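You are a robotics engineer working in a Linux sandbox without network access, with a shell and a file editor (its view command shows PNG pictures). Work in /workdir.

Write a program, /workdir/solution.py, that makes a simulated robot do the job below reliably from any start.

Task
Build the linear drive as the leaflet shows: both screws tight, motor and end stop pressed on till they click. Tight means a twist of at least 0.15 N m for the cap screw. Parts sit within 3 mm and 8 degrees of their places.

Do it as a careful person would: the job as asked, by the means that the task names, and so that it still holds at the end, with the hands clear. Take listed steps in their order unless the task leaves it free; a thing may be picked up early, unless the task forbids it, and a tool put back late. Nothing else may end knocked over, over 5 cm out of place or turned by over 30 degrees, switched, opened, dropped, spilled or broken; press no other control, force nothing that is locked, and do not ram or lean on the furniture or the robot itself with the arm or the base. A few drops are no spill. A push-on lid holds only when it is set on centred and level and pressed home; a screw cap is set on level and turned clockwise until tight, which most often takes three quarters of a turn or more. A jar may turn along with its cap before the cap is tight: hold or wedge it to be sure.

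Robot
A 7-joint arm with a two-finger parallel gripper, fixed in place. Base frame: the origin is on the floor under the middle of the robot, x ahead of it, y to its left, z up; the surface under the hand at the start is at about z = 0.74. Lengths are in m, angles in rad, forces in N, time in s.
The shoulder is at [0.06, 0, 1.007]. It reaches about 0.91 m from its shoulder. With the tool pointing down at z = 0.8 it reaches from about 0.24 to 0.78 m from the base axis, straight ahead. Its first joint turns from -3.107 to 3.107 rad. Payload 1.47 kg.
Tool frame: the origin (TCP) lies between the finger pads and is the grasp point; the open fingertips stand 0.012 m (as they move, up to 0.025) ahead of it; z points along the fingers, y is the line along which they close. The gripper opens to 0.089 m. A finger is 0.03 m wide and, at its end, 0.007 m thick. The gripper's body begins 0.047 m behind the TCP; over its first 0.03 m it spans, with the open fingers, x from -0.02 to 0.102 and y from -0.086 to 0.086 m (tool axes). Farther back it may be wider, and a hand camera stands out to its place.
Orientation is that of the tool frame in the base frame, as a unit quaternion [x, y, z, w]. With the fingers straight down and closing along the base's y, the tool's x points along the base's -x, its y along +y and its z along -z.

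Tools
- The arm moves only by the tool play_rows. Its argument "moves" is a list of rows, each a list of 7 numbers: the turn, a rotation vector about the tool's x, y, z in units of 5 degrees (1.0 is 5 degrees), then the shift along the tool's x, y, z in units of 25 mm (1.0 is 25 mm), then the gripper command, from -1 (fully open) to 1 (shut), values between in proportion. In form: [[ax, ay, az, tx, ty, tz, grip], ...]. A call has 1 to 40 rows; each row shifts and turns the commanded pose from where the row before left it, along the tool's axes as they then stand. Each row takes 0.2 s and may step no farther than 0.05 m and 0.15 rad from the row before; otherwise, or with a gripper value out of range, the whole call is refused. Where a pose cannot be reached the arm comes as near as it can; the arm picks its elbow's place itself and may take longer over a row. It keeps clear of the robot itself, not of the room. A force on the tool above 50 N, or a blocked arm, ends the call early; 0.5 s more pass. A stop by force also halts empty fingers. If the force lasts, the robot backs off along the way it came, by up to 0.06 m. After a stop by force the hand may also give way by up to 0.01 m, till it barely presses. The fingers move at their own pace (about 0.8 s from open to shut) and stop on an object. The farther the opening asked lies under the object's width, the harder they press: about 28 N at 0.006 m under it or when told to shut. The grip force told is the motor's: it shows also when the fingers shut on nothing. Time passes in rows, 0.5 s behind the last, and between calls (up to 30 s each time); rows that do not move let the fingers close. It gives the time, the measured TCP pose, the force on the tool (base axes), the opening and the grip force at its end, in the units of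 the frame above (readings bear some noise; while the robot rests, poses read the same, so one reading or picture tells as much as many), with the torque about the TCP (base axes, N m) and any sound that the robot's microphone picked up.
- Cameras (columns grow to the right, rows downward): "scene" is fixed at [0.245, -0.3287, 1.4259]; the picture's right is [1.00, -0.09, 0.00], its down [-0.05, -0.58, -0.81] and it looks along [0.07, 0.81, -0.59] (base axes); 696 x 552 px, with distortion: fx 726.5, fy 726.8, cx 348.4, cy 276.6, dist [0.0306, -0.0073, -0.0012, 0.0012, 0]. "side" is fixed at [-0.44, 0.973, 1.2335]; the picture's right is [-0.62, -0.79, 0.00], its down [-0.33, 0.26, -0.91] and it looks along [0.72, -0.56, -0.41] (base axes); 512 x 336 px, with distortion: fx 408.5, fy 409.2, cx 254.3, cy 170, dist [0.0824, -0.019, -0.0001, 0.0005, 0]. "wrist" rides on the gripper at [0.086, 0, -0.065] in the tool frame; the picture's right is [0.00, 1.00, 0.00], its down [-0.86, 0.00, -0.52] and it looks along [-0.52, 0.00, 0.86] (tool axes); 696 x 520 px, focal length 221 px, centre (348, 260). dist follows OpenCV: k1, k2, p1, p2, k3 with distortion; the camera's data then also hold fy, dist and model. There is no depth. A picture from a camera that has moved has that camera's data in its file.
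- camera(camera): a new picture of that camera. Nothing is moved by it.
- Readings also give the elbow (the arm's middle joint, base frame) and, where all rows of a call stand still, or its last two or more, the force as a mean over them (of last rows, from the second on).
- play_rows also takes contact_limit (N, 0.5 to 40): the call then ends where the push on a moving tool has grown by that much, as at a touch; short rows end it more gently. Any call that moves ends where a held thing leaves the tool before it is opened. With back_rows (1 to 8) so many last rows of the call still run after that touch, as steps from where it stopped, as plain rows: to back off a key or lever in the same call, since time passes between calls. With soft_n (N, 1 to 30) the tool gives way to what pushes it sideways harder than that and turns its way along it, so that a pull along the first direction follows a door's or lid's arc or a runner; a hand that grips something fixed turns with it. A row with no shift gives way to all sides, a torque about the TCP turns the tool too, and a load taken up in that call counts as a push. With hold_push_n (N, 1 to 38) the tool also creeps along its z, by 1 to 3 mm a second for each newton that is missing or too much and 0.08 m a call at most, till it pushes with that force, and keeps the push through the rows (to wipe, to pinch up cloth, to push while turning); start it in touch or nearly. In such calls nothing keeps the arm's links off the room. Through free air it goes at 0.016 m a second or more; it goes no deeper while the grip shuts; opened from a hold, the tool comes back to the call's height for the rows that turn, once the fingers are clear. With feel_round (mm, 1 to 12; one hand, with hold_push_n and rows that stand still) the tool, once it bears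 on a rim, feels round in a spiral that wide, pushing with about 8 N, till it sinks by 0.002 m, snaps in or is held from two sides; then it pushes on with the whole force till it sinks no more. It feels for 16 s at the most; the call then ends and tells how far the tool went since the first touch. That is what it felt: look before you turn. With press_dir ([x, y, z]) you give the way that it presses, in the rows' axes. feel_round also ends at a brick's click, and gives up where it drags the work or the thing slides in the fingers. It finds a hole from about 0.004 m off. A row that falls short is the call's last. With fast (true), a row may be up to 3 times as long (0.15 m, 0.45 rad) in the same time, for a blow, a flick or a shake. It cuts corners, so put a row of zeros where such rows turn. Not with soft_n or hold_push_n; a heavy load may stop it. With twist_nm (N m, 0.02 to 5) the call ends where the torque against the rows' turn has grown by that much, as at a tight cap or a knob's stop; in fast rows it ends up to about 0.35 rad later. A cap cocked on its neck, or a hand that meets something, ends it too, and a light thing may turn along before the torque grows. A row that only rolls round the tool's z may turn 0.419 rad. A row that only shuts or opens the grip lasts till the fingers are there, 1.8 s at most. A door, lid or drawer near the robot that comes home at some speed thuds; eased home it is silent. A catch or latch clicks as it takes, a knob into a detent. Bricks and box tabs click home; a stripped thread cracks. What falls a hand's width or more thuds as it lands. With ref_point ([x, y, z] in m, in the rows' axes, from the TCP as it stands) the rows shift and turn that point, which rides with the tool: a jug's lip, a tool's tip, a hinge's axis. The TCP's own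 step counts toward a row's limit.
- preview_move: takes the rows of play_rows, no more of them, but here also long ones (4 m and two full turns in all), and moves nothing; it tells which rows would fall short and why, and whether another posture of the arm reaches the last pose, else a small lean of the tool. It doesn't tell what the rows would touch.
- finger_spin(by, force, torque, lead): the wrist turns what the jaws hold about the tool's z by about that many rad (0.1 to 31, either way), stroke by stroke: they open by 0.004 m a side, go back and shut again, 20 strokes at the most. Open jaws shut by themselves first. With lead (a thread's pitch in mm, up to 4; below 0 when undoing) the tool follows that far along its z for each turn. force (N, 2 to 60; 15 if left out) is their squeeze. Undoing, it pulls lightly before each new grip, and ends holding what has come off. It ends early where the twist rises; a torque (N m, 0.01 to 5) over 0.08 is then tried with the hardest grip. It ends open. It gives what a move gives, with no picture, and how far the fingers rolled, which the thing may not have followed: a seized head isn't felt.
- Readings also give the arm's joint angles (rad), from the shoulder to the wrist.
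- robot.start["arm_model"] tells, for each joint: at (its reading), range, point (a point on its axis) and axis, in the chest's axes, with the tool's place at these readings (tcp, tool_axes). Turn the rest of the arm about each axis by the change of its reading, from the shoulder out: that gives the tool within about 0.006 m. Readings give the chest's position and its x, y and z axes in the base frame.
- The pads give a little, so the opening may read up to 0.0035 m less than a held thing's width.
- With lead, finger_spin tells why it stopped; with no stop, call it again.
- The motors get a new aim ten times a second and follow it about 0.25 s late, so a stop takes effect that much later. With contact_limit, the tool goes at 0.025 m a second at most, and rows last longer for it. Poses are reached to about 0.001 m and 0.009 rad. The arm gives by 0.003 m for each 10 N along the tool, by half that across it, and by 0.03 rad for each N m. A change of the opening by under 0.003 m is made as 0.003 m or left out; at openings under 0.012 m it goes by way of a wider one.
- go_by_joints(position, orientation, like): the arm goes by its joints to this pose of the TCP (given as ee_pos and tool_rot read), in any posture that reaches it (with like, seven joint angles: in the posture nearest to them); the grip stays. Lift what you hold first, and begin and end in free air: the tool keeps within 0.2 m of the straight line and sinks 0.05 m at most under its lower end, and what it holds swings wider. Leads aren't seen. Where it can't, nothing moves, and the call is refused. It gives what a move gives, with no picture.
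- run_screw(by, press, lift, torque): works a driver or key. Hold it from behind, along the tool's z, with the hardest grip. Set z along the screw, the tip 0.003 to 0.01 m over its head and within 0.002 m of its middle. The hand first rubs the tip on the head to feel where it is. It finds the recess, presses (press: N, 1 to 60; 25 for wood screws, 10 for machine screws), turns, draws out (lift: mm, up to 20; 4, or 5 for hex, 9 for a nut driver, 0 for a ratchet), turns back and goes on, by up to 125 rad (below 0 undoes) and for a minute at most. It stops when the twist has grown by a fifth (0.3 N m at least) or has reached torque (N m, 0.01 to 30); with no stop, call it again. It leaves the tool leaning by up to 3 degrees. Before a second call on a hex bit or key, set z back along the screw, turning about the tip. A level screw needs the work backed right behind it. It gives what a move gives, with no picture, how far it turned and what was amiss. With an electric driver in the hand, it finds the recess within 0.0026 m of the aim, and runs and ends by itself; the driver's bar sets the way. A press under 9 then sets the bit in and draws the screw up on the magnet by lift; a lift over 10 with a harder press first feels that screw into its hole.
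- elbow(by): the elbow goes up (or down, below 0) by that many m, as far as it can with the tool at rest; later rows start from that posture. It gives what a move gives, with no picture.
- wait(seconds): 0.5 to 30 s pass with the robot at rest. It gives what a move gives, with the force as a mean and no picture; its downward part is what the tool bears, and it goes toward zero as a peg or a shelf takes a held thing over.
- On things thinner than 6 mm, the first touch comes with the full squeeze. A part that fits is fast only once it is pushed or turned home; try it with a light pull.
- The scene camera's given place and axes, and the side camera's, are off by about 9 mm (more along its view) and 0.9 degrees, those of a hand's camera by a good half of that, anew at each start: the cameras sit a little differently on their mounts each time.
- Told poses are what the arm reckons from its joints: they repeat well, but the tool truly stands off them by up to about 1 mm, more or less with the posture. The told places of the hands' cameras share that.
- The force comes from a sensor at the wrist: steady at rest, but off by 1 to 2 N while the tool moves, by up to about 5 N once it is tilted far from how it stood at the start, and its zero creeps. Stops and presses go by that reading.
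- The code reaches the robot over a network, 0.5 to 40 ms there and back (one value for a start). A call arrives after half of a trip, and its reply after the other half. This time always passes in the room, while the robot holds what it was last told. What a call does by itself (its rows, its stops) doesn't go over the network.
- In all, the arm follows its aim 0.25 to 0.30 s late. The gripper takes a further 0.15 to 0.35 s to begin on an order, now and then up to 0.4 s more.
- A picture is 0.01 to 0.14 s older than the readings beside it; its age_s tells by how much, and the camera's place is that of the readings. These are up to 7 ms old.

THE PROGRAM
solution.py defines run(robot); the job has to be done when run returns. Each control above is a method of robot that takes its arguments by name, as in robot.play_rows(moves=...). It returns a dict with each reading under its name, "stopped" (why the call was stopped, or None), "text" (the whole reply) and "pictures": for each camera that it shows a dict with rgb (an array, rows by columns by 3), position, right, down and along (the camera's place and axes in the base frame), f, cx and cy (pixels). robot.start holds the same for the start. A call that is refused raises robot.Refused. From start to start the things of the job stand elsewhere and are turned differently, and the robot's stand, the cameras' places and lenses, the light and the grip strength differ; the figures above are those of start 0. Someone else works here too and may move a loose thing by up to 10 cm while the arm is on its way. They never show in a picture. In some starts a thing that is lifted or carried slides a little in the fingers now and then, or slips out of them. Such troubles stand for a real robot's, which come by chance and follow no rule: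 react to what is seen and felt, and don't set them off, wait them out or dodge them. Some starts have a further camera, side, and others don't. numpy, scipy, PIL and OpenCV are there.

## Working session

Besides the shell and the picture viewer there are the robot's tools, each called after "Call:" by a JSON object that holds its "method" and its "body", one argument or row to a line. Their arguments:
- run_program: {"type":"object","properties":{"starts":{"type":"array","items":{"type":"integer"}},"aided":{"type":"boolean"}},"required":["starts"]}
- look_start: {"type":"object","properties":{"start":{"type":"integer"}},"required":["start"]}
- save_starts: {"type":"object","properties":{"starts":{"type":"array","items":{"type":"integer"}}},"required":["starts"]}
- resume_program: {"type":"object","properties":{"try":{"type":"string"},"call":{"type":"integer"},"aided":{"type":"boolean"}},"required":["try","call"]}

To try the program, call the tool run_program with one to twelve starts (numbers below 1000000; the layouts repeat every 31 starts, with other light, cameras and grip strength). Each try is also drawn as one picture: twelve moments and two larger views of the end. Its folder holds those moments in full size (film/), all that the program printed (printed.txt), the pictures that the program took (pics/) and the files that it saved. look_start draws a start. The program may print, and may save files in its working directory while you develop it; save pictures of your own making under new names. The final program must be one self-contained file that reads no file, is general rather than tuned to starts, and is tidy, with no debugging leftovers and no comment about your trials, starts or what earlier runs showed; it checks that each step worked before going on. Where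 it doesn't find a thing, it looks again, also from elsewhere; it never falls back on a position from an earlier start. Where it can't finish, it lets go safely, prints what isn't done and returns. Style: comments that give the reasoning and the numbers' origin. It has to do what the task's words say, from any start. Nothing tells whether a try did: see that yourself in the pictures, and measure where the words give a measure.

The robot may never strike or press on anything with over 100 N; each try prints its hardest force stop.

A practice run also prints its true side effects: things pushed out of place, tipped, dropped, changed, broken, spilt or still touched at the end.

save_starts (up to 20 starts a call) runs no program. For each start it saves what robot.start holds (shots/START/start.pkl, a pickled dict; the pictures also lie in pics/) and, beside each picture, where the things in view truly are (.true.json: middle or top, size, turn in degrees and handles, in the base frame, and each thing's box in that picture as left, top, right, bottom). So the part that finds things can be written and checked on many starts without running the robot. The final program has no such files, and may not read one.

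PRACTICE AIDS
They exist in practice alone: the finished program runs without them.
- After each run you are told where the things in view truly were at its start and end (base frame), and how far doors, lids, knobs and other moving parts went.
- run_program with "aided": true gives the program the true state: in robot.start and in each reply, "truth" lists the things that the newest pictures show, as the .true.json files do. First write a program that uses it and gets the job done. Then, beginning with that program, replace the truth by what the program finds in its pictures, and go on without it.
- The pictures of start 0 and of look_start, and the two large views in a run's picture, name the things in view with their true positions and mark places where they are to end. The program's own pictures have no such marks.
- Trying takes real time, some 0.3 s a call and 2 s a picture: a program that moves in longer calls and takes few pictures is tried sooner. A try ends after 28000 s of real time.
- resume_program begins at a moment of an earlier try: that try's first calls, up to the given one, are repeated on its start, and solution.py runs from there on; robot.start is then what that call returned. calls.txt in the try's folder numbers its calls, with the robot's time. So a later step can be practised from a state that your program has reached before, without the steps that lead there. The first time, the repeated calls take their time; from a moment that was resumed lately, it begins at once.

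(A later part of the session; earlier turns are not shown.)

```bash
cd /workdir; cat src/e_bench.py
```

```text
# ---------------------------------------------------------------- ways to hold a part

YAWS = np.arange(0, 360, 15)
PAD = 15.5                          # half the width of a finger pad, mm
SLACK = 10 * MM                     # how much wider than a part the fingers stand while they come and go
# Tool poses in a part's frame that hold it across that width, and how much each is disliked.
Grips = collections.namedtuple("Grips", "width tools dislike")
# One of them with the number of the place that the part is taken to, and the joint angles at both ends.
Way = collections.namedtuple("Way", "cost width tool place take put")


def grips(width, height, leans, yaws=YAWS, x=0.0, ahead=None, bite=4.0, dislike=0.0):
    """Grips on an upright part (mm, degrees), for all these yaws and leans; the first lean is the best liked.

    The pads' lowest corner stands height over the part's foot, and ahead mm from the upright line through x; unless
    told, so far that this line enters the pads bite mm higher up.
    """
    yaw, lean = grid(yaws, leans).T * DEG
    side = np.where(lean > 0, -1, 1)
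    ahead = np.minimum(PAD, bite / np.tan(abs(lean) + 1e-6)) if ahead is None else ahead
    turned = tool_pose((0, 0, 0), yaw, lean)
    corner = turned[:, :3, 0] * PAD * side[:, None] + turned[:, :3, 2] * fingertip(width * MM) / MM
    tools = shifted(turned, ([x, 0, height] + (side * ahead)[:, None] * heading(yaw) - corner) * MM)
    return Grips(width * MM, tools, dislike + 0.6 * abs(lean - lean[0]))


class Pinch:
    """Where a part can be held, however it lies: across that width, on a line at x from height low to high (mm).

    The pads stay between the heights of window, which keeps them off wider parts of it.
    """

    def __init__(self, width, low, high, window=(-np.inf, np.inf), yaws=YAWS, x=0.0):
        self.width, self.window, self.yaws = width * MM, np.array(window) * MM, yaws
        self.line = np.linspace((x, 0, low), (x, 0, high), int(high - low) + 1) * MM

    def grips(self, thing, goal):
        """For each way to turn the hand that suits the thing now and at its goal, the grip with the longest contact."""
        now = thing.pose
        tip, half = fingertip(self.width), (self.width + SLACK) / 2 + 7 * MM
        corners = grid([-PAD * MM, PAD * MM], [-half, half], [tip - 0.03, tip])
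        spots = grid(np.arange(-24, 25) * MM, [0], tip + np.arange(-24, 9) * MM)     # of the line's middle
        tools, dislikes = [], []
        for turned in tool_pose((0, 0, 0), *grid(self.yaws, np.arange(-180, 180, 15)).T * DEG):
            tilts = np.pi - tilt_of(np.array([now, goal]) @ turned)
            if tilts.max() > 62 * DEG or abs((now @ turned)[2, 1]) > 0.45:
                continue
            tries = shifted(turned, self.line.mean(0) - spots @ turned[:3, :3].T)
            line, pads = apply(inv(tries), self.line), apply(tries, corners)
            contact = ((abs(line[..., 0]) < (PAD - 2) * MM) & (abs(line[..., 2] - tip + 0.017) < 0.016)).sum(1)
            free = (pads[..., 2].min(1) > self.window[0]) & (pads[..., 2].max(1) < self.window[1])
            for where in (now, goal):
                free &= apply(where, pads)[..., 2].min(1) > TABLE + MM
            worth = np.where(free, contact - 100 * norm(spots - [0, 0, tip - 0.012], axis=1), -np.inf)
            best = np.argmax(worth)
            if free[best] and contact[best] >= 4 and self.unhindered(thing, tries[best], goal):
                tools.append(tries[best])
                dislikes.append(0.3 * (tilts ** 2).sum() + abs((now @ turned)[2, 1]) + 4 / contact[best])
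        return Grips(self.width, np.reshape(tools, (-1, 4, 4)), np.array(dislikes))

    def unhindered(self, thing, tool, goal):
        """Whether the hand gets past the part itself as it comes down on it, closes, and leaves it at its goal."""
        points = thing.shape.skin(thing.shape.width / 12)
        passing = [points - up * height for up in (thing.pose[2, :3], goal[2, :3]) for height in (0.01, 0.025, 0.045)]
        return all(distance([Thing("hand", tool, hand_shape(round(opening / MM)))], spots, MM).min() > 0
                   for opening, spots in ((self.width + 3 * MM, points), (self.width + SLACK, np.vstack(passing))))


# ---------------------------------------------------------------- getting about, looking and gripping

@functools.cache
def hand_points(opening):
    """Points on the hand, and the berth each needs: none at the fingertips, 5 mm from the knuckles on."""
    points = np.vstack([hand_shape(opening).skin(0.01), hand_shape(opening).rims[0]])
    return points, np.interp(points[:, 2], [-0.03, 0.01], [5 * MM, 0])


class Bench:
    """What stands where, and how the hand gets about among it."""

    def __init__(self, robot):
        self.robot, self.arm = robot, Arm(robot)
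        self.told_mount = self.mount = inv(self.arm.pose) @ camera_pose(robot.start["pictures"]["wrist"])
        self.things = [Thing("robot", pose([*self.arm.pivots[0][:2], TABLE]))]
        self.things[0].fixed = True
        self.floor = 0.95                           # till the bench has been seen: over the spindle's top
        self.top = None                             # the bench top's outline
        self.held = self.hold = self.likeness = None        # the thing in the hand, its pose there, and its look
        self.opening = OPEN                         # how far the fingers open to let go of it
        self.strayed = []                           # things that are not where they were believed to be

    def others(self, *these):
        return [thing for thing in self.things if thing not in these]

    @staticmethod
    def expect(stopped):
        if stopped:
            raise Trouble("the hand met something")

    # -- room for the hand

    def outline(self, opening=None):
        """Points on the hand and the berth each needs: empty at that opening, or as it is now, with what it holds."""
        points, berth = hand_points(round((opening or self.arm.width) / MM))
        if self.held and not opening:
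            load = apply(self.hold, self.held.shape.skin(self.held.shape.size / 12))
            points, berth = np.vstack([points, load]), np.r_[berth, np.zeros(len(load))]
        return points, berth

    def clearance(self, tools, joints, opening=None, skip=()):
        """For a stack of tool poses, the room at the fingertips and the room round all else; below 0 it collides."""
        points, berth = self.outline(opening)
        things, points = self.others(*skip), apply(tools, points)
        room = distance(things, points.reshape(-1, 3), 0.025).reshape(len(tools), -1) - berth
        height = points[..., 2] - self.floor - berth
        room = np.minimum(room, np.where((berth > 0) | (opening is None), height, np.where(height > 0, 1, -1)))
        # The wrist and forearm, as balls of 6 cm radius from the flange to the elbow.
        pivots = self.arm.chain(joints)[1]
        balls = np.concatenate([apply(tools, [[0, 0, -0.2], [0, 0, -0.24]]),
                                np.linspace(pivots[:, 5], pivots[:, 3], 6, axis=1)], 1)
        links = np.minimum(distance([t for t in things if t.name != "robot"], balls.reshape(-1, 3), 0.1),
                           balls[..., 2].ravel() - TABLE + 0.01).reshape(len(tools), -1).min(1) - 0.06
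        return room[:, berth == 0].min(1), np.minimum(room[:, berth > 0].min(1), links)

    def rate(self, tools, opening, rise, skip=()):
        """What it costs to come down to each of these poses from rise above, and the joint angles there."""
        flat = tools.reshape(-1, 4, 4)
        _, first, back = np.unique(flat.round(4) + 0.0, axis=0, return_index=True, return_inverse=True)
        joints, cost = self.arm.solve(flat[first])
        heights = np.linspace(0, rise, int(rise / 0.03) + 2)
        for height in heights:
            alive = np.flatnonzero(np.isfinite(cost))
            for some in np.array_split(alive, len(alive) // 40 + 1) if len(alive) else ():
                raised = shifted(flat[first[some]], UP * height)
                angles, strain = self.arm.solve(raised, joints[some])
                room = np.array(self.clearance(raised, angles, opening, skip))
                crowding = (np.clip(1 - room / 0.012, 0, 1) ** 2).sum(0)
                sight = apply(raised, np.linspace(self.mount[:3, 3], (0.025, 0, 0), 12)).reshape(-1, 3)
                blind = (distance(self.others(*skip), sight, 0.01) < 6 * MM).reshape(len(some), -1).any(1)
                cost[some] += np.where(room.min(0) > 0, (strain + crowding + blind) / len(heights), np.inf)
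        back = back.reshape(tools.shape[:-2])
        return cost[back], joints[back]

    def lowest(self, tools):
        """How high the lowest point of the hand and its load is."""
        return apply(tools, self.outline()[0])[..., 2].min(-1)

    def routes(self, target):
        """Ways to a pose as chains of poses, the best first: up, across to a spot by the target, up, and over it.

        A load is kept low for as much of the way as can be, so that it comes to no harm if it slips.
        """
        arm, found = self.arm, []
        now, then = self.lowest(arm.pose), self.lowest(target)
        inward = -heading(arm.bearing(target[:3, 3]))
        asides = [np.zeros(3), 0.05 * inward, 0.12 * inward]
        if self.held:
            asides += [*0.08 * heading(YAWS[::2] * DEG), *0.14 * heading(YAWS[::2] * DEG)]
        for level in self.floor + np.array([0.025, 0.045, 0.07, 0.095, 0.125, 0.16, 0.21, 0.26]):
            for drawn in (0, 0.08):
                up = shifted(arm.pose, UP * max(level - now, 0) - drawn * heading(arm.bearing(arm.pose[:3, 3])))
                over = shifted(target, UP * max(level - then, 0))
                for aside in asides:
                    via = shifted(target if aside.any() else over, aside + UP * (level - then) * aside.any())
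                    chain = np.array([arm.pose, up, via, shifted(over, aside), over, target])
                    heights = chain[:, 2, 3] + np.repeat([now - arm.pose[2, 3], then - target[2, 3]], [2, 4])
                    risk = (heights[1:] + heights[:-1]) / 2 - TABLE + 0.03 if self.held else 1
                    found.append(((norm(np.diff(chain[:, :3, 3], axis=0), axis=1) * risk).sum() * (1 + 5 * drawn), chain))
        return [chain for _, chain in sorted(found, key=lambda pair: pair[0])]

    def hops(self, chain, joints):
        """Joint angles that take the hand across from the second pose of a chain to its third, and the room left."""
        arm = self.arm
        ends, cost = arm.solve(chain[1:], np.array([arm.joints] + [joints] * 4))
        if not np.isfinite(cost[1:]).all() or norm(arm.chain(ends[:1])[0][0] - chain[1]) > 2 * MM:
            return None, -1
        # The joints give the hand's turn on the way; its place follows an arc round the shoulder.
        count = int(abs((ends[1] - ends[0]) * [2, 1, 1, 1, 1, 1, 0.7]).max() / 0.8) + 1
        seeds = np.linspace(ends[0], ends[1], count + 1)
        tools, places = arm.chain(seeds)[0], chain[1:3, :3, 3]
        bearing, reach, low = np.linspace(*np.c_[np.unwrap(arm.bearing(places)), norm(
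            (places - arm.pivots[0])[:, :2], axis=1), self.lowest(chain[1:3])], count + 1).T
        tools[:, :2, 3] = (arm.pivots[0] + reach[:, None] * heading(bearing))[:, :2]
        stops, cost = arm.solve(shifted(tools, np.outer(low - self.lowest(tools), UP)), seeds)
        stops = np.where(np.isfinite(cost)[:, None] & (abs(stops - seeds).max(1, keepdims=True) < 0.7), stops, seeds)
        stops[[0, -1]] = ends[:2]
        swing = np.linspace(stops[:-1], stops[1:], 9, axis=1).reshape(-1, 7)
        room = np.min(self.clearance(arm.chain(swing)[0], swing))
        # The straight legs may be as tight as the places where the way begins and ends.
        for start, end, angles in ((chain[0], chain[1], ends[0]), (chain[5], chain[4], ends[4]),
                                   (chain[4], chain[3], ends[3]), (chain[3], chain[2], ends[2])):
            if room > 4 * MM and norm(end - start) > MM:
                leg = shifted(start, np.linspace(0, (end - start)[:3, 3], 10))
                tight = np.min(self.clearance(leg, np.tile(angles, (10, 1))), 0)
                room = room if tight.min() > min(tight[0], 6 * MM) - 2 * MM else min(room, tight.min())
        return stops[1:], room

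    def travel(self, target, joints):
        """Go to a pose and a posture like these joint angles, on the first route that leaves 12 mm of room."""
        arm, best = self.arm, (4 * MM, None, None)
        for chain in self.routes(target):
            stops, room = self.hops(chain, joints)
            best = max(best, (room, chain, stops), key=lambda route: route[0])
            if room > 0.012:
                break
        _, chain, stops = best
        if chain is None:
            raise Trouble("there is no free way for the hand")
        self.expect(arm.reach(chain[1]))
        for angles in stops:
            try:
                self.expect(arm.jump(angles))
            except self.robot.Refused as refusal:
                raise Trouble("the arm finds no way") from refusal
        arm.play([np.zeros(6)])
        for stop in chain[3:]:
            self.expect(arm.reach(stop))

    # -- looking

    def shoot(self, picture=None):
        picture = picture or self.robot.camera(camera="wrist")["pictures"]["wrist"]
        # The camera's axes are told with one more digit than the tool's turn.
        tool = self.arm.pose = pose(self.arm.pose[:3, 3], turn_of(camera_pose(picture) @ inv(self.told_mount)))
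        shot = Shot(picture, tool, self.mount, [Thing("hand", tool, hand_shape(round(self.arm.width / MM)))])
        for thing in self.others(*self.strayed):    # bare bench where a thing stood: someone has moved it
            if not thing.fixed and norm(thing.middle - shot.camera[:3, 3]) < 0.4:
                spots = apply(thing.pose, thing.shape.skin(thing.shape.width / 8, -MM))
                if (shot.look_up(spots) == 0).mean() > 0.6:
                    self.strayed.append(thing)
        return shot

    def lose(self, thing, why):
        if thing not in self.strayed:
            self.strayed.append(thing)
        raise Trouble(why)

    def views(self, point, reach, count, leans=(5, 30, -15), seen=(), skip=()):
        """Shots of a point from reach away, from directions that differ; the point lies clear of the fingers."""
        yaw, lean = grid(YAWS, leans).T * DEG
        tools = tool_pose((0, 0, 0), yaw, lean)
        tools = shifted(tools, point - apply(tools, apply(self.mount, [[0, -0.2 * reach, reach]]))[:, 0])
        eyes = (tools @ self.mount)[:, :3, 3]
        sight = np.linspace(point, eyes, 24, axis=1)[:, 4:].reshape(-1, 3)
        cost, joints = self.rate(tools, self.arm.width + 0.02, 0.02)
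        cost += 2 * (distance(self.others(*skip), sight, 0.01) < 5 * MM).reshape(len(tools), -1).any(1)
        shots = []
        while len(shots) < count and np.isfinite(cost).any():
            alike = sum(np.exp(-(norm(eyes - s.camera[:3, 3], axis=1) / (0.7 * reach)) ** 2) for s in [*seen, *shots])
            best = np.argmin(cost + 0.08 * abs(joints - self.arm.joints).max(1) + 1.5 * alike)
            cost[best] = np.inf
            with contextlib.suppress(Trouble):
                self.travel(tools[best], joints[best])
                shots.append(self.shoot())
        return shots

    # -- gripping

    def pick(self, thing, way):
        """Take a thing that way and lift it clear. It is measured anew on the way down."""
        arm, others = self.arm, self.others(thing)
        arm.grip(way.width + SLACK)
        self.travel(shifted(thing.pose @ way.tool, UP * 0.05), way.take)
        seen = Thing(thing.name, thing.pose)
        share = settle(seen, [self.shoot()], others, 5 * MM)
        if self.strayed:
            raise Trouble(f"the {self.strayed[0].name} has been moved")
        if share > 0.45:
            thing.pose = seen.pose
        elif not thing.checked:
            self.lose(thing, f"the {thing.name} is not where it was")
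        target, thing.checked = thing.pose @ way.tool, False
        self.expect(arm.home_in(shifted(target, UP * 0.045)))
        arm.line(target, 5 * MM, contact_limit=4)
        if arm.pose[2, 3] - target[2, 3] > 2 * MM:
            arm.rise(0.05)
            self.lose(thing, f"the fingers met something on their way to the {thing.name}")
        arm.grip(0)
        if not -4.5 * MM < arm.width - way.width < 3 * MM:      # the pads give by up to 3.5 mm
            arm.grip(way.width + SLACK)
            arm.rise(0.05)
            self.lose(thing, f"the fingers did not close on the {thing.name}")
        # The fingers have drawn the thing to their middle; the picture tells what is left of that.
        self.things.remove(thing)
        shot, hold = self.shoot(), inv(arm.pose) @ thing.pose
        thing.pose = arm.pose @ shifted(hold, [0, -(hold @ way.tool)[1, 3], 0])
        across = pose(thing.middle, turn_of(arm.pose @ pose(turn=(0, 0, np.pi / 2))))
        fit(thing, [shot], others, free=(1, 0, 0, 0, 0, 0), pivot=across)
        self.held, self.hold, self.likeness = thing, inv(arm.pose) @ thing.pose, Likeness(shot, thing, others)
        self.opening, arm.laden = way.width + SLACK, arm.width
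        points = apply(thing.pose, thing.shape.skin(thing.shape.width / 8))
        lift = next((h for h in np.arange(0.02, 0.2, 0.01) if distance(others, points + UP * h, 0.01).min() > 6 * MM), 0)
        self.expect(arm.rise(lift, 0.01))

    def check_hold(self):
        """Take a shot, and follow the held thing if it has slid."""
        shot = self.shoot()
        self.hold = self.likeness.follow(self.hold, shot)
        return shot

    def let_go(self):
        thing, self.held, self.arm.laden = self.held, None, 0.0
        thing.pose = self.arm.pose @ self.hold
        self.things.append(thing)
        self.arm.grip(self.opening)
        return thing
```

```bash
cd /workdir; cat src/f_work.py
```

```text
# ---------------------------------------------------------------- fetching parts, and mending mishaps

# Where parts can be held to move them out of a tight spot or to set them upright again.
PINCHES = {
    "black bearing": [Pinch(35, 0, 11)],
    "gear": [Pinch(33.8, 12, 23, (12.5, np.inf)), Pinch(74, 0, 12)],
    "pinion": [Pinch(19.6, 12, 24, (12.5, np.inf)), Pinch(39, 0, 12)],
    "spindle": [Pinch(16, 74, 86, (62, np.inf)), Pinch(16, 110, 150, (62, np.inf))],    # its weight acts at 80
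    "cover": [Pinch(51.4, 5, 15, (5.5, np.inf), x=SPINDLE_AXIS), Pinch(44.6, 5, 11, (5.5, np.inf), x=PINION_AXIS)],
    "screw": [Pinch(13, 13, 21)],
    "key": [Pinch(18, 89, 107, yaws=(0, 180)), Pinch(72.6, 92, 104, yaws=(90, 270)), Pinch(6.8, 55, 80, (45, 88))],
    "orange bearing": [Pinch(42, 0, 12)],
    "ring": [Pinch(46, 0, 10)],
    "half nut": [Pinch(30, 0, 24, yaws=(0, 180), x=1.5), Pinch(14.9, 0, 24, yaws=(90, 270), x=7.5)],
    "carriage": [Pinch(40, 0, 33), Pinch(40, 22, 33, (21.7, np.inf)), Pinch(55, 13, 21, yaws=(0, 180))],
    "motor": [Pinch(37.2, 32, 60, (25, np.inf))],
    "end stop": [Pinch(26, 0, 18)],
}
# Parts that would topple on the bench go into a socket: its stand, x, floor and depth in mm.
SOCKETS = {"spindle": ("spindle stand", 0, 5, 42), "key": ("key stand", 0, 4, 40), "motor": ("spindle stand", 70, 7.5, 16)}
SQUAT = ("black bearing", "orange bearing", "ring", "gear", "pinion", "end stop")      # these drop flat from 30 degrees
# A round of pictures: the camera's place in the housing's frame, yaw from the arm's bearing, lean.
ROUND = [(-0.3, -0.15, 70, 15), (-0.3, 0.08, 0, 25), (-0.1, 0.1, 20, 25), (-0.1, -0.12, 110, 0), (0, -0.02, 0, 25),
         (0.1, -0.12, -110, 0), (0.1, 0.1, -20, 25), (0.3, 0.08, 0, 25), (0.3, -0.15, -70, 15), (0, -0.17, 0, 30)]
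# What is tried when a part catches: two rings of offsets, and turns to either side.
NUDGES = [np.zeros(3)] + [r * MM * heading(a) for r, n in ((0.9, 5), (1.8, 7)) for a in np.arange(n) * 4 * np.pi / n + r]
TWISTS = [0, 1, -1, 2, -2, 3, -3, 4, -4, 5, 0.5, -0.5, 1.5]


class Seat:
    """Where a part may go: places in the frame of a base thing, and how it gets in, in mm, degrees and N.

    It comes down from rise over them, meets its mate at entry, and goes on with at most that push till it is short
    of them. A part with teeth or flats is turned in steps of twist if it catches. A threaded one passes the spindle.
    """

    def __init__(self, base, places, entry, rise=0, short=0, push=5, twist=0, threaded=False):
        self.base, self.places, self.push, self.twist, self.threaded = base, places, push, twist * DEG, threaded
        self.entry, self.rise, self.short = entry * MM, max(rise, entry + 12) * MM, short * MM
        self.slack = max(2.7 * MM, self.entry / 4.5)            # how well feel tells the height of a seated part

    @property
    def goals(self):
        return self.base.pose @ self.places

    def holds(self, thing):
        """Whether a thing sits here."""
        off = inv(self.goals) @ thing.pose
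        turned = abs(yaw_of(off)).min() if thing.shape.period > 1 else 0
        return (norm(off[0, :2, 3]) < 4.5 * MM and abs(off[0, 2, 3]) < 2.5 * MM and tilt_of(off[0]) < 6 * DEG
                and turned < 7 * DEG)


class Work(Bench):
    """Finds parts, takes them to their seats, and puts right what goes wrong on the way."""

    def __init__(self, robot):
        super().__init__(robot)
        self.housing = self.guide = None            # the guide is what the assembly's place is read from
        self.built = []
        self.hints = []                             # poses that the thing in the hand may drop into
        self.failed = []                            # tool poses of grips that led to nothing
        self.moving = []                            # parts that were moved out of the way for the present one

    def the(self, name):
        return next(thing for thing in self.things if thing.name == name)

    def add(self, thing, fixed=False):
        thing.fixed = fixed
        self.things.append(thing)
        return thing

    def persist(self, attempt, count=12):
        """Call attempt till it gives something, each time with an empty hand and all things where they are known."""
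        reason, self.failed = "nothing helped", []
        for _ in range(count):
            try:
                if self.arm.laden:
                    self.put_aside()
                elif self.held:                     # it has slipped, and the fingers may have shut on the spindle
                    self.strayed.insert(0, self.let_go())
                while self.strayed:
                    self.look_again(self.strayed[0])
                if result := attempt():
                    return result
            except Trouble as trouble:
                print(f"Trying again: {trouble}.")
                reason = trouble
        raise Stuck(reason)

    # -- finding parts

    def high_view(self, place, turn, lean):
        """A shot from high over a place, or as near to it as the arm reaches; none if it can't."""
        bearing = self.arm.bearing(place)
        tool = tool_pose((0, 0, 1.0), bearing + turn * DEG, lean * DEG)
        places = place - np.outer(np.arange(12) * 0.02, heading(bearing))
        tools = shifted(tool, (places - apply(tool, self.mount[:3, 3])) * [1, 1, 0])
        cost, joints = self.rate(tools, self.arm.width + MM, 0)
        best = np.argmax(np.isfinite(cost))
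        with contextlib.suppress(Trouble):
            if np.isfinite(cost[best]):
                self.travel(tools[best], joints[best])
                return [self.shoot()]
        return []

    def look_round(self, aside=0.0):
        """Shots of the whole bench, from its nearer end on; aside shifts them all toward the robot and outward."""
        ends = [apply(self.housing.pose, (x, y, 0)) for x, y, *_ in (ROUND[0], ROUND[-2])]
        order = ROUND[::1 if np.argmin(norm(ends - self.arm.pose[:3, 3], axis=1)) == 0 else -1]
        return [shot for x, y, turn, lean in order
                for shot in self.high_view(apply(self.housing.pose, (x * (1 + 5 * aside), y - aside, 0)), turn, lean)]

    def look_closely(self, guess):
        """The thing at about the place of this guess, however it lies; none if near shots don't show it there."""
        size = guess.shape.size
        self.add(guess, True)                       # to keep the hand off it
        shots = self.views(guess.middle, max(0.16, 1.25 * size), 3, (-20, 0, 20), skip=[guess])
        self.things.remove(guess)
        if shots:
            search = Search(guess.name, shots, self.things, guess.middle, max(0.015, size / 3), self.top)
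            score, found = search.closely(guess.pose)
            found.checked = True
            return found if score > SURE - (0.25 if guess.name == "spindle" else 0.05) else None    # a thread blurs

    def seek(self, name, shots, centre, radius, tilts=(0, 90, 180)):
        """The thing in these shots, if they show it. All but sure matches on the bare bench get a closer look."""
        matches = Search(name, shots, self.things, centre, radius, self.top).roughly(stances(name, tilts))
        matches.sort(key=lambda match: 0.2 * (norm((match[1].middle - centre)[:2]) / radius) ** 2 - match[0])
        for score, guess in matches[:3]:
            if score > SURE and guess.upright and guess.bottom < TABLE + MM and 180 not in tilts:
                settle(guess, shots, self.things, 2 * MM, spin=guess.shape.size < 0.1)
                return guess
            if score > 0.6 and (found := self.look_closely(guess)):
                return found

    def look_again(self, thing):
        """Find a thing that has been moved or has fallen: where it may have dropped in, near by, then all round."""
        arm, last, name = self.arm, np.r_[thing.middle[:2], TABLE + 0.02], thing.name
        self.strayed.remove(thing)
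        self.things.remove(thing)
        arm.rise(max(TABLE + thing.shape.size + 0.04 - arm.pose[2, 3], 0.03), 0.01, contact_limit=10)
        hints = [hint for hint in self.hints if norm((apply(hint, thing.shape.middle) - last)[:2]) < 0.03]
        reach = 0.22 + 0.6 * thing.shape.size
        below = [Search(name, [], self.things, last, 0).rested(np.eye(4), last[None] + by)[0]
                 for by in (0, *0.035 * heading(np.arange(4) * np.pi / 2))]
        tries = [*[functools.partial(self.look_closely, Thing(name, hint)) for hint in hints],
                 lambda: self.seek(name, self.views(last, reach, 2, (25, 5)), last, 0.2),
                 lambda: self.look_closely(Thing(name, below[0])),      # white on metal, say, shows only by its edges
                 lambda: self.seek(name, self.look_round(), last, 0.6),
                 *[functools.partial(self.look_closely, Thing(name, where)) for where in below[1:]],
                 lambda: self.seek(name, self.look_round(0.06), last, 0.9)]
        found = next(filter(None, (look() for look in tries)), None)
        if not found:
            raise Stuck(f"the {name} is nowhere to be seen")
        thing.pose, thing.checked, self.hints = found.pose, True, []
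        self.things.append(thing)

    def align(self, shots):
        """The housing has a millimetre of play in its nest: follow it, and with it all that is built in."""
        seen = Thing(self.guide.name, self.guide.pose)
        others = self.others(self.guide) + ([Thing(self.held.name, self.arm.pose @ self.hold)] if self.held else [])
        share, count = fit(seen, shots, others, 1.5 * MM)
        change = seen.pose @ inv(self.guide.pose)
        if share > 0.5 and count > 100 and norm(seen.middle - self.guide.middle) < 2.5 * MM:
            for thing in self.built:
                thing.pose = change @ thing.pose

    # -- planning

    def plan(self, thing, choices, seat, then=0.0):
        """The cheapest way to take a thing to a seat with one of these Grips, or None; then adds to each place's cost."""
        best, goals = None, shifted(seat.goals, UP * seat.short)
        for grip in choices:
            if len(grip.tools) and not (best and best.cost < 2):
                tools = thing.pose @ grip.tools
                take, take_joints = self.rate(tools, grip.width + SLACK, 0.05, [thing])
                take += grip.dislike + sum(norm(tools - failed, axis=(1, 2)) < 0.6 for failed in self.failed)
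                ways = [way for way in np.argsort(take)[:40] if np.isfinite(take[way])]
                if ways:
                    put, put_joints = self.rate(goals[:, None] @ grip.tools[ways], grip.width + SLACK, seat.rise, [thing])
                    cost = put + take[ways] + np.c_[then] + 0.08 * abs(put_joints - take_joints[ways]).max(2)
                    place, i = np.unravel_index(np.argmin(cost), cost.shape)
                    if cost[place, i] < (best.cost if best else np.inf):
                        best = Way(cost[place, i], grip.width, grip.tools[ways[i]], place, take_joints[ways[i]],
                                   put_joints[place, i])
        return best

    def resting_places(self, thing, tilt=0):
        """Seats to leave a thing at: its socket, or else spots with room round them, well within reach and bench."""
        if thing.name in SOCKETS:
            stand, x, floor, depth = SOCKETS[thing.name]
            yaws = np.array([0, 180]) if thing.name == "key" else YAWS
            return [Seat(self.the(stand), upright(np.array([x, 0, floor]) * MM, yaws * DEG), depth)]
        spots = apply(self.housing.pose, grid(np.arange(-0.44, 0.45, 0.02), np.arange(-0.24, 0.17, 0.02), [0]))
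        reach = norm((spots - self.arm.pivots[0])[:, :2], axis=1)
        room = distance(self.others(thing), spots + UP * 3 * MM, 0.2) - thing.shape.size / 2
        worth = (np.minimum(room, 0.07) - 0.3 * abs(reach - 0.5) - 0.03 * norm(spots - thing.middle, axis=1)
                 + np.minimum(inside(self.top, spots), 0.12))
        chosen = []
        for i in np.argsort(-worth):
            if room[i] > 0.015 and len(chosen) < 6 and all(norm(spots[i] - other) > 0.06 for other in chosen):
                chosen.append(spots[i])
        stance = Thing(thing.name, pose(turn=(0, -tilt * DEG, 0)))
        places = upright((0, 0, 0), YAWS * DEG) @ shifted(stance.pose, -np.r_[stance.middle[:2], stance.bottom])
        return [Seat(Thing("nest", pose(spot)), places, 20) for spot in chosen]

    def shift(self, thing, wanted=()):
        """Set a thing down elsewhere, upright or nearer to that, and so that one of the wanted Grips can take it."""
        tilt = tilt_of(thing.pose)
        if thing.shape.period < 1 and tilt > 6 * DEG:           # of a round thing, call the high side x
            thing.pose = thing.pose @ upright((0, 0, 0), np.arctan2(thing.pose[2, 1], thing.pose[2, 0]))
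        leans = [0] + [30] * (thing.name in SQUAT and tilt > 45 * DEG) + [90] * (tilt > 115 * DEG)
        for lean in leans:
            seats = self.resting_places(thing, lean)
            choices = [pinch.grips(thing, seats[0].goals[0]) for pinch in PINCHES[thing.name]] if seats else []
            for seat in seats:
                then = np.min([(self.rate(seat.goals[:, None] @ grip.tools, grip.width + SLACK, 0.05, [thing])[0]
                                + grip.dislike).min(1) for grip in wanted], 0) if wanted and not lean else 0.0
                if way := self.plan(thing, choices, seat, then):
                    self.fetch(thing, way, seat)
                    self.place(way, seat)
                    if tilt > 6 * DEG:              # it may have toppled or rolled
                        self.strayed.append(thing)
                    return
        self.clear_way(thing, [Grips(grip.width, thing.pose @ grip.tools, 0) for grip in choices], 0.05)

    def clear_way(self, thing, choices, rise):
        """Move a loose part aside that keeps the hand from all of these poses; they are Grips in the base frame."""
        loose = [t for t in self.others(thing) if not t.fixed and t.name not in ("key", "spindle")]
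        for width, tools, _ in choices:
            cost = self.rate(tools, width + SLACK, rise, [thing, *loose])[0] if len(tools) else [np.inf]
            for other in loose if np.isfinite(cost).any() else ():
                rest = [t for t in loose if t is not other]
                if np.isinf(self.rate(tools[[np.argmin(cost)]], width + SLACK, rise, [thing, *rest])[0][0]):
                    if other not in self.moving:
                        self.moving.append(other)
                        return self.shift(other)
        self.lose(thing, f"the hand has no room for the {thing.name}")

    # -- moving parts

    def fetch(self, thing, way, seat):
        self.failed.append(thing.pose @ way.tool)
        self.hints = [thing.pose]
        self.pick(thing, way)
        self.hints.append(seat.goals[way.place])

    def place(self, way, seat, finish=None):
        """Take the held part to a seat and leave it there; gives the shots taken as the hand withdraws."""
        arm = self.arm
        self.travel(shifted(seat.goals[way.place] @ inv(self.hold), UP * seat.rise), way.put)
        shot = self.check_hold()
        if seat.base is self.housing:
            self.align([shot])
        self.insert(seat, way.place)
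        if finish:
            finish()
        self.let_go()
        shots = [self.shoot()]
        arm.rise(max(seat.rise, 0.04) + 0.01, 5 * MM, contact_limit=8)
        return shots + [self.shoot()]

    def put_aside(self):
        """Set the held part down as it is held."""
        for seat in self.resting_places(self.held):
            cost, joints = self.rate(seat.goals @ inv(self.hold), self.opening, seat.rise)
            if np.isfinite(cost).any():
                best = np.argmin(cost + 0.08 * abs(joints - self.arm.joints).max(1))
                self.hints, thing = [seat.goals[best]], self.held
                self.place(Way(0, 0, None, best, None, joints[best]), seat)
                self.strayed.append(thing)
                return
        raise Stuck(f"there is no room to set the {self.held.name} down")

    def insert(self, seat, place):
        """Lower the held part into a seat by feel. If it catches, it is lifted off and tried a little differently."""
        arm, goal, spindle = self.arm, seat.goals[place], self.the("spindle").pose if seat.threaded else np.eye(4)

        def tool(height):
            # Till the upper bearing is in, the spindle leans about its foot.
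            lean = spindle[:3, 2] * [1, 1, 0] * (goal[2, 3] + height - spindle[2, 3]) * (height > slow)
            turned = goal @ upright((0, 0, 0), TWISTS[twist] * seat.twist)
            return shifted(turned, UP * height + NUDGES[nudge] + lean) @ inv(self.hold)

        def height_now():
            return (arm.pose @ self.hold)[2, 3] - goal[2, 3]

        slow, end, nudge, twist = seat.entry + 4 * MM, seat.short - (1.5 * MM if seat.short else seat.slack), 0, 0
        while max(nudge, twist) < len(NUDGES):
            self.expect(arm.home_in(tool(height_now()), self.hold[:3, 3], contact_limit=12))
            if height_now() < slow + 2 * MM or not (arm.line(tool(slow), 5 * MM, contact_limit=4)
                                                    or arm.home_in(tool(slow), self.hold[:3, 3], contact_limit=6)):
                arm.rise(end - height_now(), 2 * MM, contact_limit=seat.push)
            if height_now() >= seat.short + seat.slack:
                self.check_hold()
            if height_now() < seat.short + seat.slack:
                return
            if seat.twist and height_now() < seat.entry - 6 * MM:       # it is in its bore, but the flats don't meet
                twist += 1
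            else:
                nudge += 1
                twist = nudge % 5 * (seat.entry < 0.02)
            self.expect(arm.rise(3 * MM))
        raise Trouble(f"the {self.held.name} won't go home")

    def inspect(self, thing, seat, shots):
        """Whether these shots show a part in its seat; if they don't, it is looked for."""
        self.align(shots)
        seen = Thing(thing.name, thing.pose)
        share, _ = fit(seen, shots, self.others(thing), 2 * MM, free=(1, 1, 1, 0, 0, thing.shape.period > 0))
        if share > 0.45 and seat.holds(seen) and thing not in self.strayed:
            return True
        self.strayed = [thing, *(other for other in self.strayed if other is not thing)]
        self.hints = [thing.pose]
        self.look_again(thing)
        return seat.holds(thing)

    def install(self, name, seat, choices, midway=None, finish=None):
        """Fetch a part with one of these Grips and leave it in a seat; midway and finish are done while it is held."""
        def attempt():
            loose = [t for t in self.things if t.name == name and not t.fixed]
            for thing in loose if not (midway or finish) else ():
                if seat.holds(thing):               # it has slipped right into place
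                    return thing
            ways = [self.plan(t, choices, seat) if tilt_of(t.pose) < 6 * DEG else None for t in loose]
            thing, way = min(zip(loose, ways), key=lambda pair: pair[1].cost if pair[1] else 99 + tilt_of(pair[0].pose))
            if not way:
                return self.prepare(thing, choices, seat)
            self.fetch(thing, way, seat)
            if midway:
                midway()
            shots = self.place(way, seat, finish)
            thing.pose = shifted(thing.pose, UP * (seat.goals[0, 2, 3] - thing.pose[2, 3]))
            return self.inspect(thing, seat, shots) and thing

        self.moving = []
        thing = self.persist(attempt)
        thing.pose, thing.fixed = seat.goals[np.argmin(abs(yaw_of(inv(seat.goals) @ thing.pose)))], True
        self.built += [thing] * (seat.base is self.housing)
        return thing

    def prepare(self, thing, choices, seat):
        """No grip suits both where a part is and its seat: make room at the seat, or move the part."""
        goals, wanted = shifted(seat.goals, UP * seat.short), []
        for grip in choices:
            cost = self.rate(goals[:, None] @ grip.tools, grip.width + SLACK, seat.rise, [thing])[0].min(0) + grip.dislike
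            if len(best := [way for way in np.argsort(cost)[:6] if np.isfinite(cost[way])]):
                wanted.append(Grips(grip.width, grip.tools[best], cost[best]))
        if wanted:
            self.shift(thing, wanted)
        else:
            self.clear_way(thing, [Grips(g.width, (goals[:, None] @ g.tools).reshape(-1, 4, 4), 0) for g in choices],
                           seat.rise)
```

```bash
cd /workdir; cat src/g_job.py
```

```text
# ---------------------------------------------------------------- the job

OVER_SPINDLE = (-38, -30, -46)      # leans at which the spindle passes behind the hand
# How each part is held to build it in; a second entry is a second choice.
GRIPS = {
    "black bearing": [grips(35, 6, (0, 12, -12), bite=2)],
    "gear": [grips(33.8, 14, (0, 15, 30, -15), bite=2)],
    "pinion": [grips(19.6, 17, (0, 12, -12), bite=2)],
    "spindle": [grips(16, 142, (0, 15, 30))],
    "cover": [grips(44.6, 5.7, (0,), (-37, 37), x=PINION_AXIS, ahead=25)],
    "screw": [grips(13, 13.8, (0, 15, 30, -15), bite=2)],
    "key": [grips(18, 89, (0,), (0, 180))],
    "orange bearing": [grips(42, 4.5, OVER_SPINDLE, bite=2)],
    "ring": [grips(46, 1.5, OVER_SPINDLE)],
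    "far half nut": [grips(30, 3, OVER_SPINDLE, (180,), ahead=9),
                     grips(29, 3, OVER_SPINDLE, (162, 198), ahead=9, dislike=1.5)],
    "near half nut": [grips(30, 3, OVER_SPINDLE, (0,), ahead=20),
                      grips(29, 3, OVER_SPINDLE, (-18, 18), ahead=20, dislike=1.5)],
    "carriage": [grips(40, 22.5, OVER_SPINDLE, bite=2)],
    "motor": [grips(37.2, 50, (0, -15, -30, 15))],
    "end stop": [grips(26, 5, (0, 15, 30, -15, -30))],
}
# Plain and big parts are looked for first, so that their colours can't be taken for another part's.
LOOSE = ("cover", "gear", "motor", "ring", "carriage", "pinion", "end stop", "orange bearing", "black bearing",
         "half nut", "half nut", "screw", "screw")
SPINDLE_TOP, DOWEL_TOP = 192, 55                    # mm over the bench
TORQUE = 0.3                                        # N m: twice what the task calls tight


class Job(Work):
    """The steps of the leaflet. Seats are in the housing's frame: x toward the pinion, z from the bench."""

    def seat(self, x, y, z, entry, yaws=YAWS, **how):
        rise = (SPINDLE_TOP + 8 if how.get("threaded") else DOWEL_TOP + 12) - z
        return Seat(self.housing, upright(np.array([x, y, z]) * MM, np.array(yaws) * DEG), entry, rise, **how)

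    def build_in(self, name, *place, **how):
        return self.install(name, self.seat(*place, **how), GRIPS[name])

    # -- finding everything

    def find_housing(self):
        """In the pictures of the start, else by swinging the arm round."""
        pictures, shoulder = self.robot.start["pictures"], self.arm.pivots[0]
        bearing = self.arm.bearing(self.arm.pose[:3, 3])
        first = [[self.shoot(pictures["wrist"])], [Shot(pictures["scene"], camera_pose(pictures["scene"]), np.eye(4))]]
        later = (self.high_view(shoulder + 0.42 * heading(bearing + turn), 0, 25) for turn in (0, 0.6, -0.6, 1.2, -1.2))
        for shots in filter(None, itertools.chain(first, later)):
            for score, found in Search("housing in its nest", shots, [], shoulder, 0.8).roughly()[:1]:
                if score > 0.9:
                    return Thing("housing", found.pose)
        raise Stuck("the housing is nowhere to be seen")

    def survey(self):
        housing = self.housing = self.guide = self.find_housing()
        self.arm.grip(0)
        shots = self.high_view(housing.middle, 0, 25)
        settle(housing, shots, [], 0.03, spin=True)
        shots += self.look_round()
        self.mount = calibrate(housing, shots, [], 0.016)
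        self.top = bench_top(shots, housing.middle)
        self.built = [self.add(housing, True)]
        self.add(Thing("nest", housing.pose), True)
        facing = [upright((0, 0, 0), yaw_of(housing.pose) + turn * DEG) for turn in range(-30, 31, 6)]
        for score, leaflet in Search("leaflet", shots, self.things, apply(housing.pose, (0, 0.3, 0)), 0.3).roughly(facing)[:1]:
            if score > 0.7:
                self.add(leaflet, True)
        for name in ("key", "spindle"):
            stand, _, floor, _ = SOCKETS[name]
            stand = self.add(self.locate(stand, shots), True)
            self.add(Thing(name, shifted(stand.pose, UP * floor * MM)))
        self.floor = TABLE + 0.06                   # about as high as the motor, till all parts are known
        for name in LOOSE:
            self.add(self.locate(name, shots))
        self.floor = TABLE
        # Near and slanted shots tell a shift of the camera from a turn of it.
        close = self.views(apply(housing.pose, (0, 0, 0.046)), 0.15, 6, (5, 35, -25))
        self.mount = calibrate(housing, close + shots, self.others(housing), 3 * MM)
        for thing in self.others(housing):
            if thing.name in LOOSE or "stand" in thing.name:
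                settle(thing, close + shots, self.others(thing), 2 * MM)

    def locate(self, name, shots):
        centre = self.housing.middle
        found = (self.seek(name, shots, centre, 0.6, (0, 80) if name == "screw" else (0,))
                 or self.seek(name, self.look_round(0.06), centre, 0.8))
        if not found:
            raise Stuck(f"the {name} is nowhere to be seen")
        return found

    # -- the steps

    def gears(self):
        gear = self.build_in("gear", SPINDLE_AXIS, 0, 22, 3)
        self.measure_gear(gear, 2)
        # A gap of the pinion must meet the gear's nearest tooth; the gear has twice as many.
        local = inv(self.housing.pose) @ gear.pose
        tooth = wrap(yaw_of(local), np.pi / 14) + local[1, 3] / 0.035
        self.build_in("pinion", PINION_AXIS, 0, 22, 12, (np.arange(14) + 0.5) * 360 / 14 - 2 * tooth / DEG, twist=5)

    def measure_gear(self, gear, count):
        """The gear lies loose in its pocket till the spindle is in."""
        shots = self.views(gear.middle, 0.14, count, (20, 5), skip=[gear])
        self.align(shots)
        settle(gear, shots, self.others(gear), 3 * MM)
        return shots

    def spindle(self):
        gear = self.the("gear")
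        shots = self.measure_gear(gear, 3)
        hub = Thing("gear hub", gear.pose)
        settle(hub, shots, self.others(gear), MM, spin=True)
        flats = yaw_of(inv(self.housing.pose) @ hub.pose) / DEG
        self.build_in("spindle", SPINDLE_AXIS, 0, 12, 34, flats + np.arange(0, 360, 60), twist=6)
        self.measure_spindle()

    def measure_spindle(self):
        """Till the upper bearing is in, the spindle leans by a degree or so about its foot."""
        spindle = self.the("spindle")
        shots = self.views(apply(spindle.pose, (0, 0, 0.15)), 0.2, 2, (5, 20), skip=[spindle])
        self.align(shots)
        seen, foot = Thing("spindle", spindle.pose), spindle.pose[:3, 3]
        fit(seen, shots, self.others(spindle), 4 * MM, free=(1, 1, 0, 1, 1, 0))
        spindle.pose = pose(foot, np.cross(UP, unit(apply(seen.pose, (0, 0, 0.18)) - foot)))

    def cover(self):
        self.guide = self.build_in("cover", 0, 0, 46.7, 8, [0], threaded=True)

    def screws(self):
        loose = [self.build_in("screw", *hole, 46, 6) for hole in SCREW_HOLES]

        def tighten_all():
            while loose:
                self.tighten(loose[0])
                loose.pop(0)

        # The key goes back as it stood, not turned by half.
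        stand, _, floor, depth = SOCKETS["key"]
        self.install("key", Seat(self.the(stand), pose([[0, 0, floor * MM]]), depth), GRIPS["key"], tighten_all)
        self.measure_spindle()

    def tighten(self, screw):
        """Run a screw down with the held key. Its head goes down by 7 mm, 1.25 mm for each turn."""
        arm, head = self.arm, apply(screw.pose, (0, 0, 0.021))
        home = self.housing.pose[2, 3] + 0.060
        # The handle swings round with the wrist, so the wrist starts from the middle of its range.
        tools = tool_pose(head + UP * self.hold[2, 3], arm.bearing(head) + np.array([0.0, 0.5, -0.5]))
        cost, joints = self.rate(shifted(tools, UP * 6 * MM), arm.width, 0.03)
        tool = tools[np.argmin(cost)]
        self.travel(shifted(tool, UP * 0.025), joints[np.argmin(cost)])
        self.hints = [shifted(arm.pose @ self.hold, -UP * 0.028)]
        self.align([self.check_hold()])
        for _ in range(10):
            head, tip = apply(screw.pose, (0, 0, 0.021)), self.hold[:3, 3]
            self.expect(arm.home_in(shifted(tool, head + UP * 5 * MM - apply(tool, tip)), tip, contact_limit=8))
            stopped = arm.note(self.robot.run_screw(by=60, press=10, lift=5, torque=TORQUE)) or ""
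            sunk = min((arm.reply.get("turned") or 0) / (2 * np.pi) * 1.25 * MM, head[2] - home)
            tight = "twist" in stopped and apply(arm.pose, tip)[2] < home + MM
            screw.pose = shifted(screw.pose, -UP * (head[2] - home if tight else sunk))
            arm.rise(head[2] + 8 * MM - apply(arm.pose, tip)[2], 3 * MM)
            if tight:
                return
            self.check_hold()
        raise Trouble("a screw is not tight")

    def half_nuts(self):
        """Each is set on the ring a little off the thread, where the fingers have room; then both are squeezed on."""
        sides, nuts = {90: (4, "far half nut"), -90: (-2, "near half nut")}, {}

        def attempt():
            for yaw, (off, grip) in sides.items():
                if yaw not in nuts:
                    nuts[yaw] = self.install("half nut", self.seat(SPINDLE_AXIS, off, 78, 2, [yaw], threaded=True),
                                             GRIPS[grip])
            shut, shots = self.squeeze(list(nuts.values()))
            for yaw, nut in list(nuts.items()):
                seat = self.seat(SPINDLE_AXIS, 0, 78, 2, [yaw])
                nut.pose = seat.goals[0]
                if not self.inspect(nut, seat, shots):
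                    nut.fixed = False
                    self.built.remove(nuts.pop(yaw))
            return shut and len(nuts) == 2

        self.persist(attempt, 4)

    def squeeze(self, nuts):
        """Close the fingers round both half nuts; tells whether these then measure their 30 mm, and gives shots."""
        arm, centre = self.arm, self.seat(SPINDLE_AXIS, 0, 78, 2, [0]).goals[0]
        tools = centre @ grips(30, 2, OVER_SPINDLE, (0, 180, 15, -15, 165, 195)).tools
        cost, joints = self.rate(tools, 0.052, 0.12, nuts)
        if np.isinf(cost).all():
            self.clear_way(nuts[0], [Grips(0.052 - SLACK, tools, 0)], 0.12)
            raise Trouble("the hand had no room at the half nuts")
        best = np.argmin(cost + np.repeat([0, 1], [6, 12]))
        arm.grip(0.052)
        self.travel(shifted(tools[best], UP * 0.12), joints[best])
        self.expect(arm.home_in(shifted(tools[best], UP * 0.12)))
        shut = False
        if not arm.line(tools[best], 5 * MM, contact_limit=4):
            for opening in (0.038, 0.032, 0.024):
                arm.grip(opening)
            shut = 0.027 < arm.width < 0.031
            arm.grip(0.04)
        shots = [self.shoot()]
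        arm.rise(0.12, 5 * MM, contact_limit=8)
        return shut, shots + [self.shoot()]

    def press_on(self, name, seat, force):
        """Set a part on and press it till its catch is heard: in the fingers, and if they slide, with their tips."""
        arm = self.arm

        def press(force):
            for push in (force, force + 6):
                if "snap" not in arm.heard:
                    arm.play([np.zeros(6)] * 15, hold_push_n=push)
            arm.play([np.zeros(6)] * 10, hold_push_n=1)
            return "snap" in arm.heard

        def with_tips():
            top = apply(part.pose, (0, 0, part.shape.high[2])) + UP * seat.short
            tools = tool_pose(top + UP * (fingertip(0) + 0.015), YAWS * DEG)
            cost, joints = self.rate(tools, MM, 0.02)
            if np.isinf(cost).all():
                raise Stuck(f"the {name} has not clicked")
            arm.grip(0)
            self.travel(tools[np.argmin(cost)], joints[np.argmin(cost)])
            arm.rise(-0.017 - seat.short, 2 * MM, contact_limit=4)
            clicked = press(30)
            arm.rise(0.04)
            if not clicked:
                raise Trouble(f"the {name} has not clicked")
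            return True

        arm.heard = ""
        part = self.install(name, seat, GRIPS[name], finish=lambda: press(force))
        if "snap" not in arm.heard:
            self.persist(with_tips, 3)

    def steps(self):
        on_spindle = functools.partial(self.build_in, threaded=True)
        return {
            "finding the parts": self.survey,
            "the black bearing": lambda: self.build_in("black bearing", SPINDLE_AXIS, 0, 11, 5),
            "the gears": self.gears,
            "the spindle": self.spindle,
            "the cover": self.cover,
            "the screws": self.screws,
            "the orange bearing": lambda: on_spindle("orange bearing", SPINDLE_AXIS, 0, 56, 17, short=3),
            "the ring": lambda: on_spindle("ring", SPINDLE_AXIS, 0, 68, 5, push=10),
            "the half nuts": self.half_nuts,
            "the carriage": lambda: on_spindle("carriage", SPINDLE_AXIS, 0, 78, 26, (0, 180)),
            "the motor": lambda: self.press_on("motor", self.seat(PINION_AXIS, 0, 37, 15, short=1), 25),
            "the end stop": lambda: self.press_on(
                "end stop", self.seat(SPINDLE_AXIS, 0, 179, 13, short=10, threaded=True), 20),
        }

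    def give_up(self):
        """Set down what the hand holds, if need be just where it is, and draw the hand up."""
        with contextlib.suppress(Trouble, Stuck):
            if self.arm.laden:
                self.put_aside()
        with contextlib.suppress(Trouble):
            if self.arm.laden:
                self.arm.rise(TABLE - self.lowest(self.arm.pose), 8 * MM, contact_limit=4)
        if self.held:
            self.let_go()
        self.arm.rise(max(1.0 - self.arm.pose[2, 3], 0.0), 0.01, contact_limit=10)


def run(robot):
    job = Job(robot)
    steps = job.steps()
    for name, step in list(steps.items()):
        try:
            step()
        except (Trouble, Stuck, robot.Refused) as reason:
            job.give_up()
            print(f"Stopped: {reason}. Not done: {', '.join(steps)}.")
            return
        del steps[name]
    print("The linear drive is built.")
```

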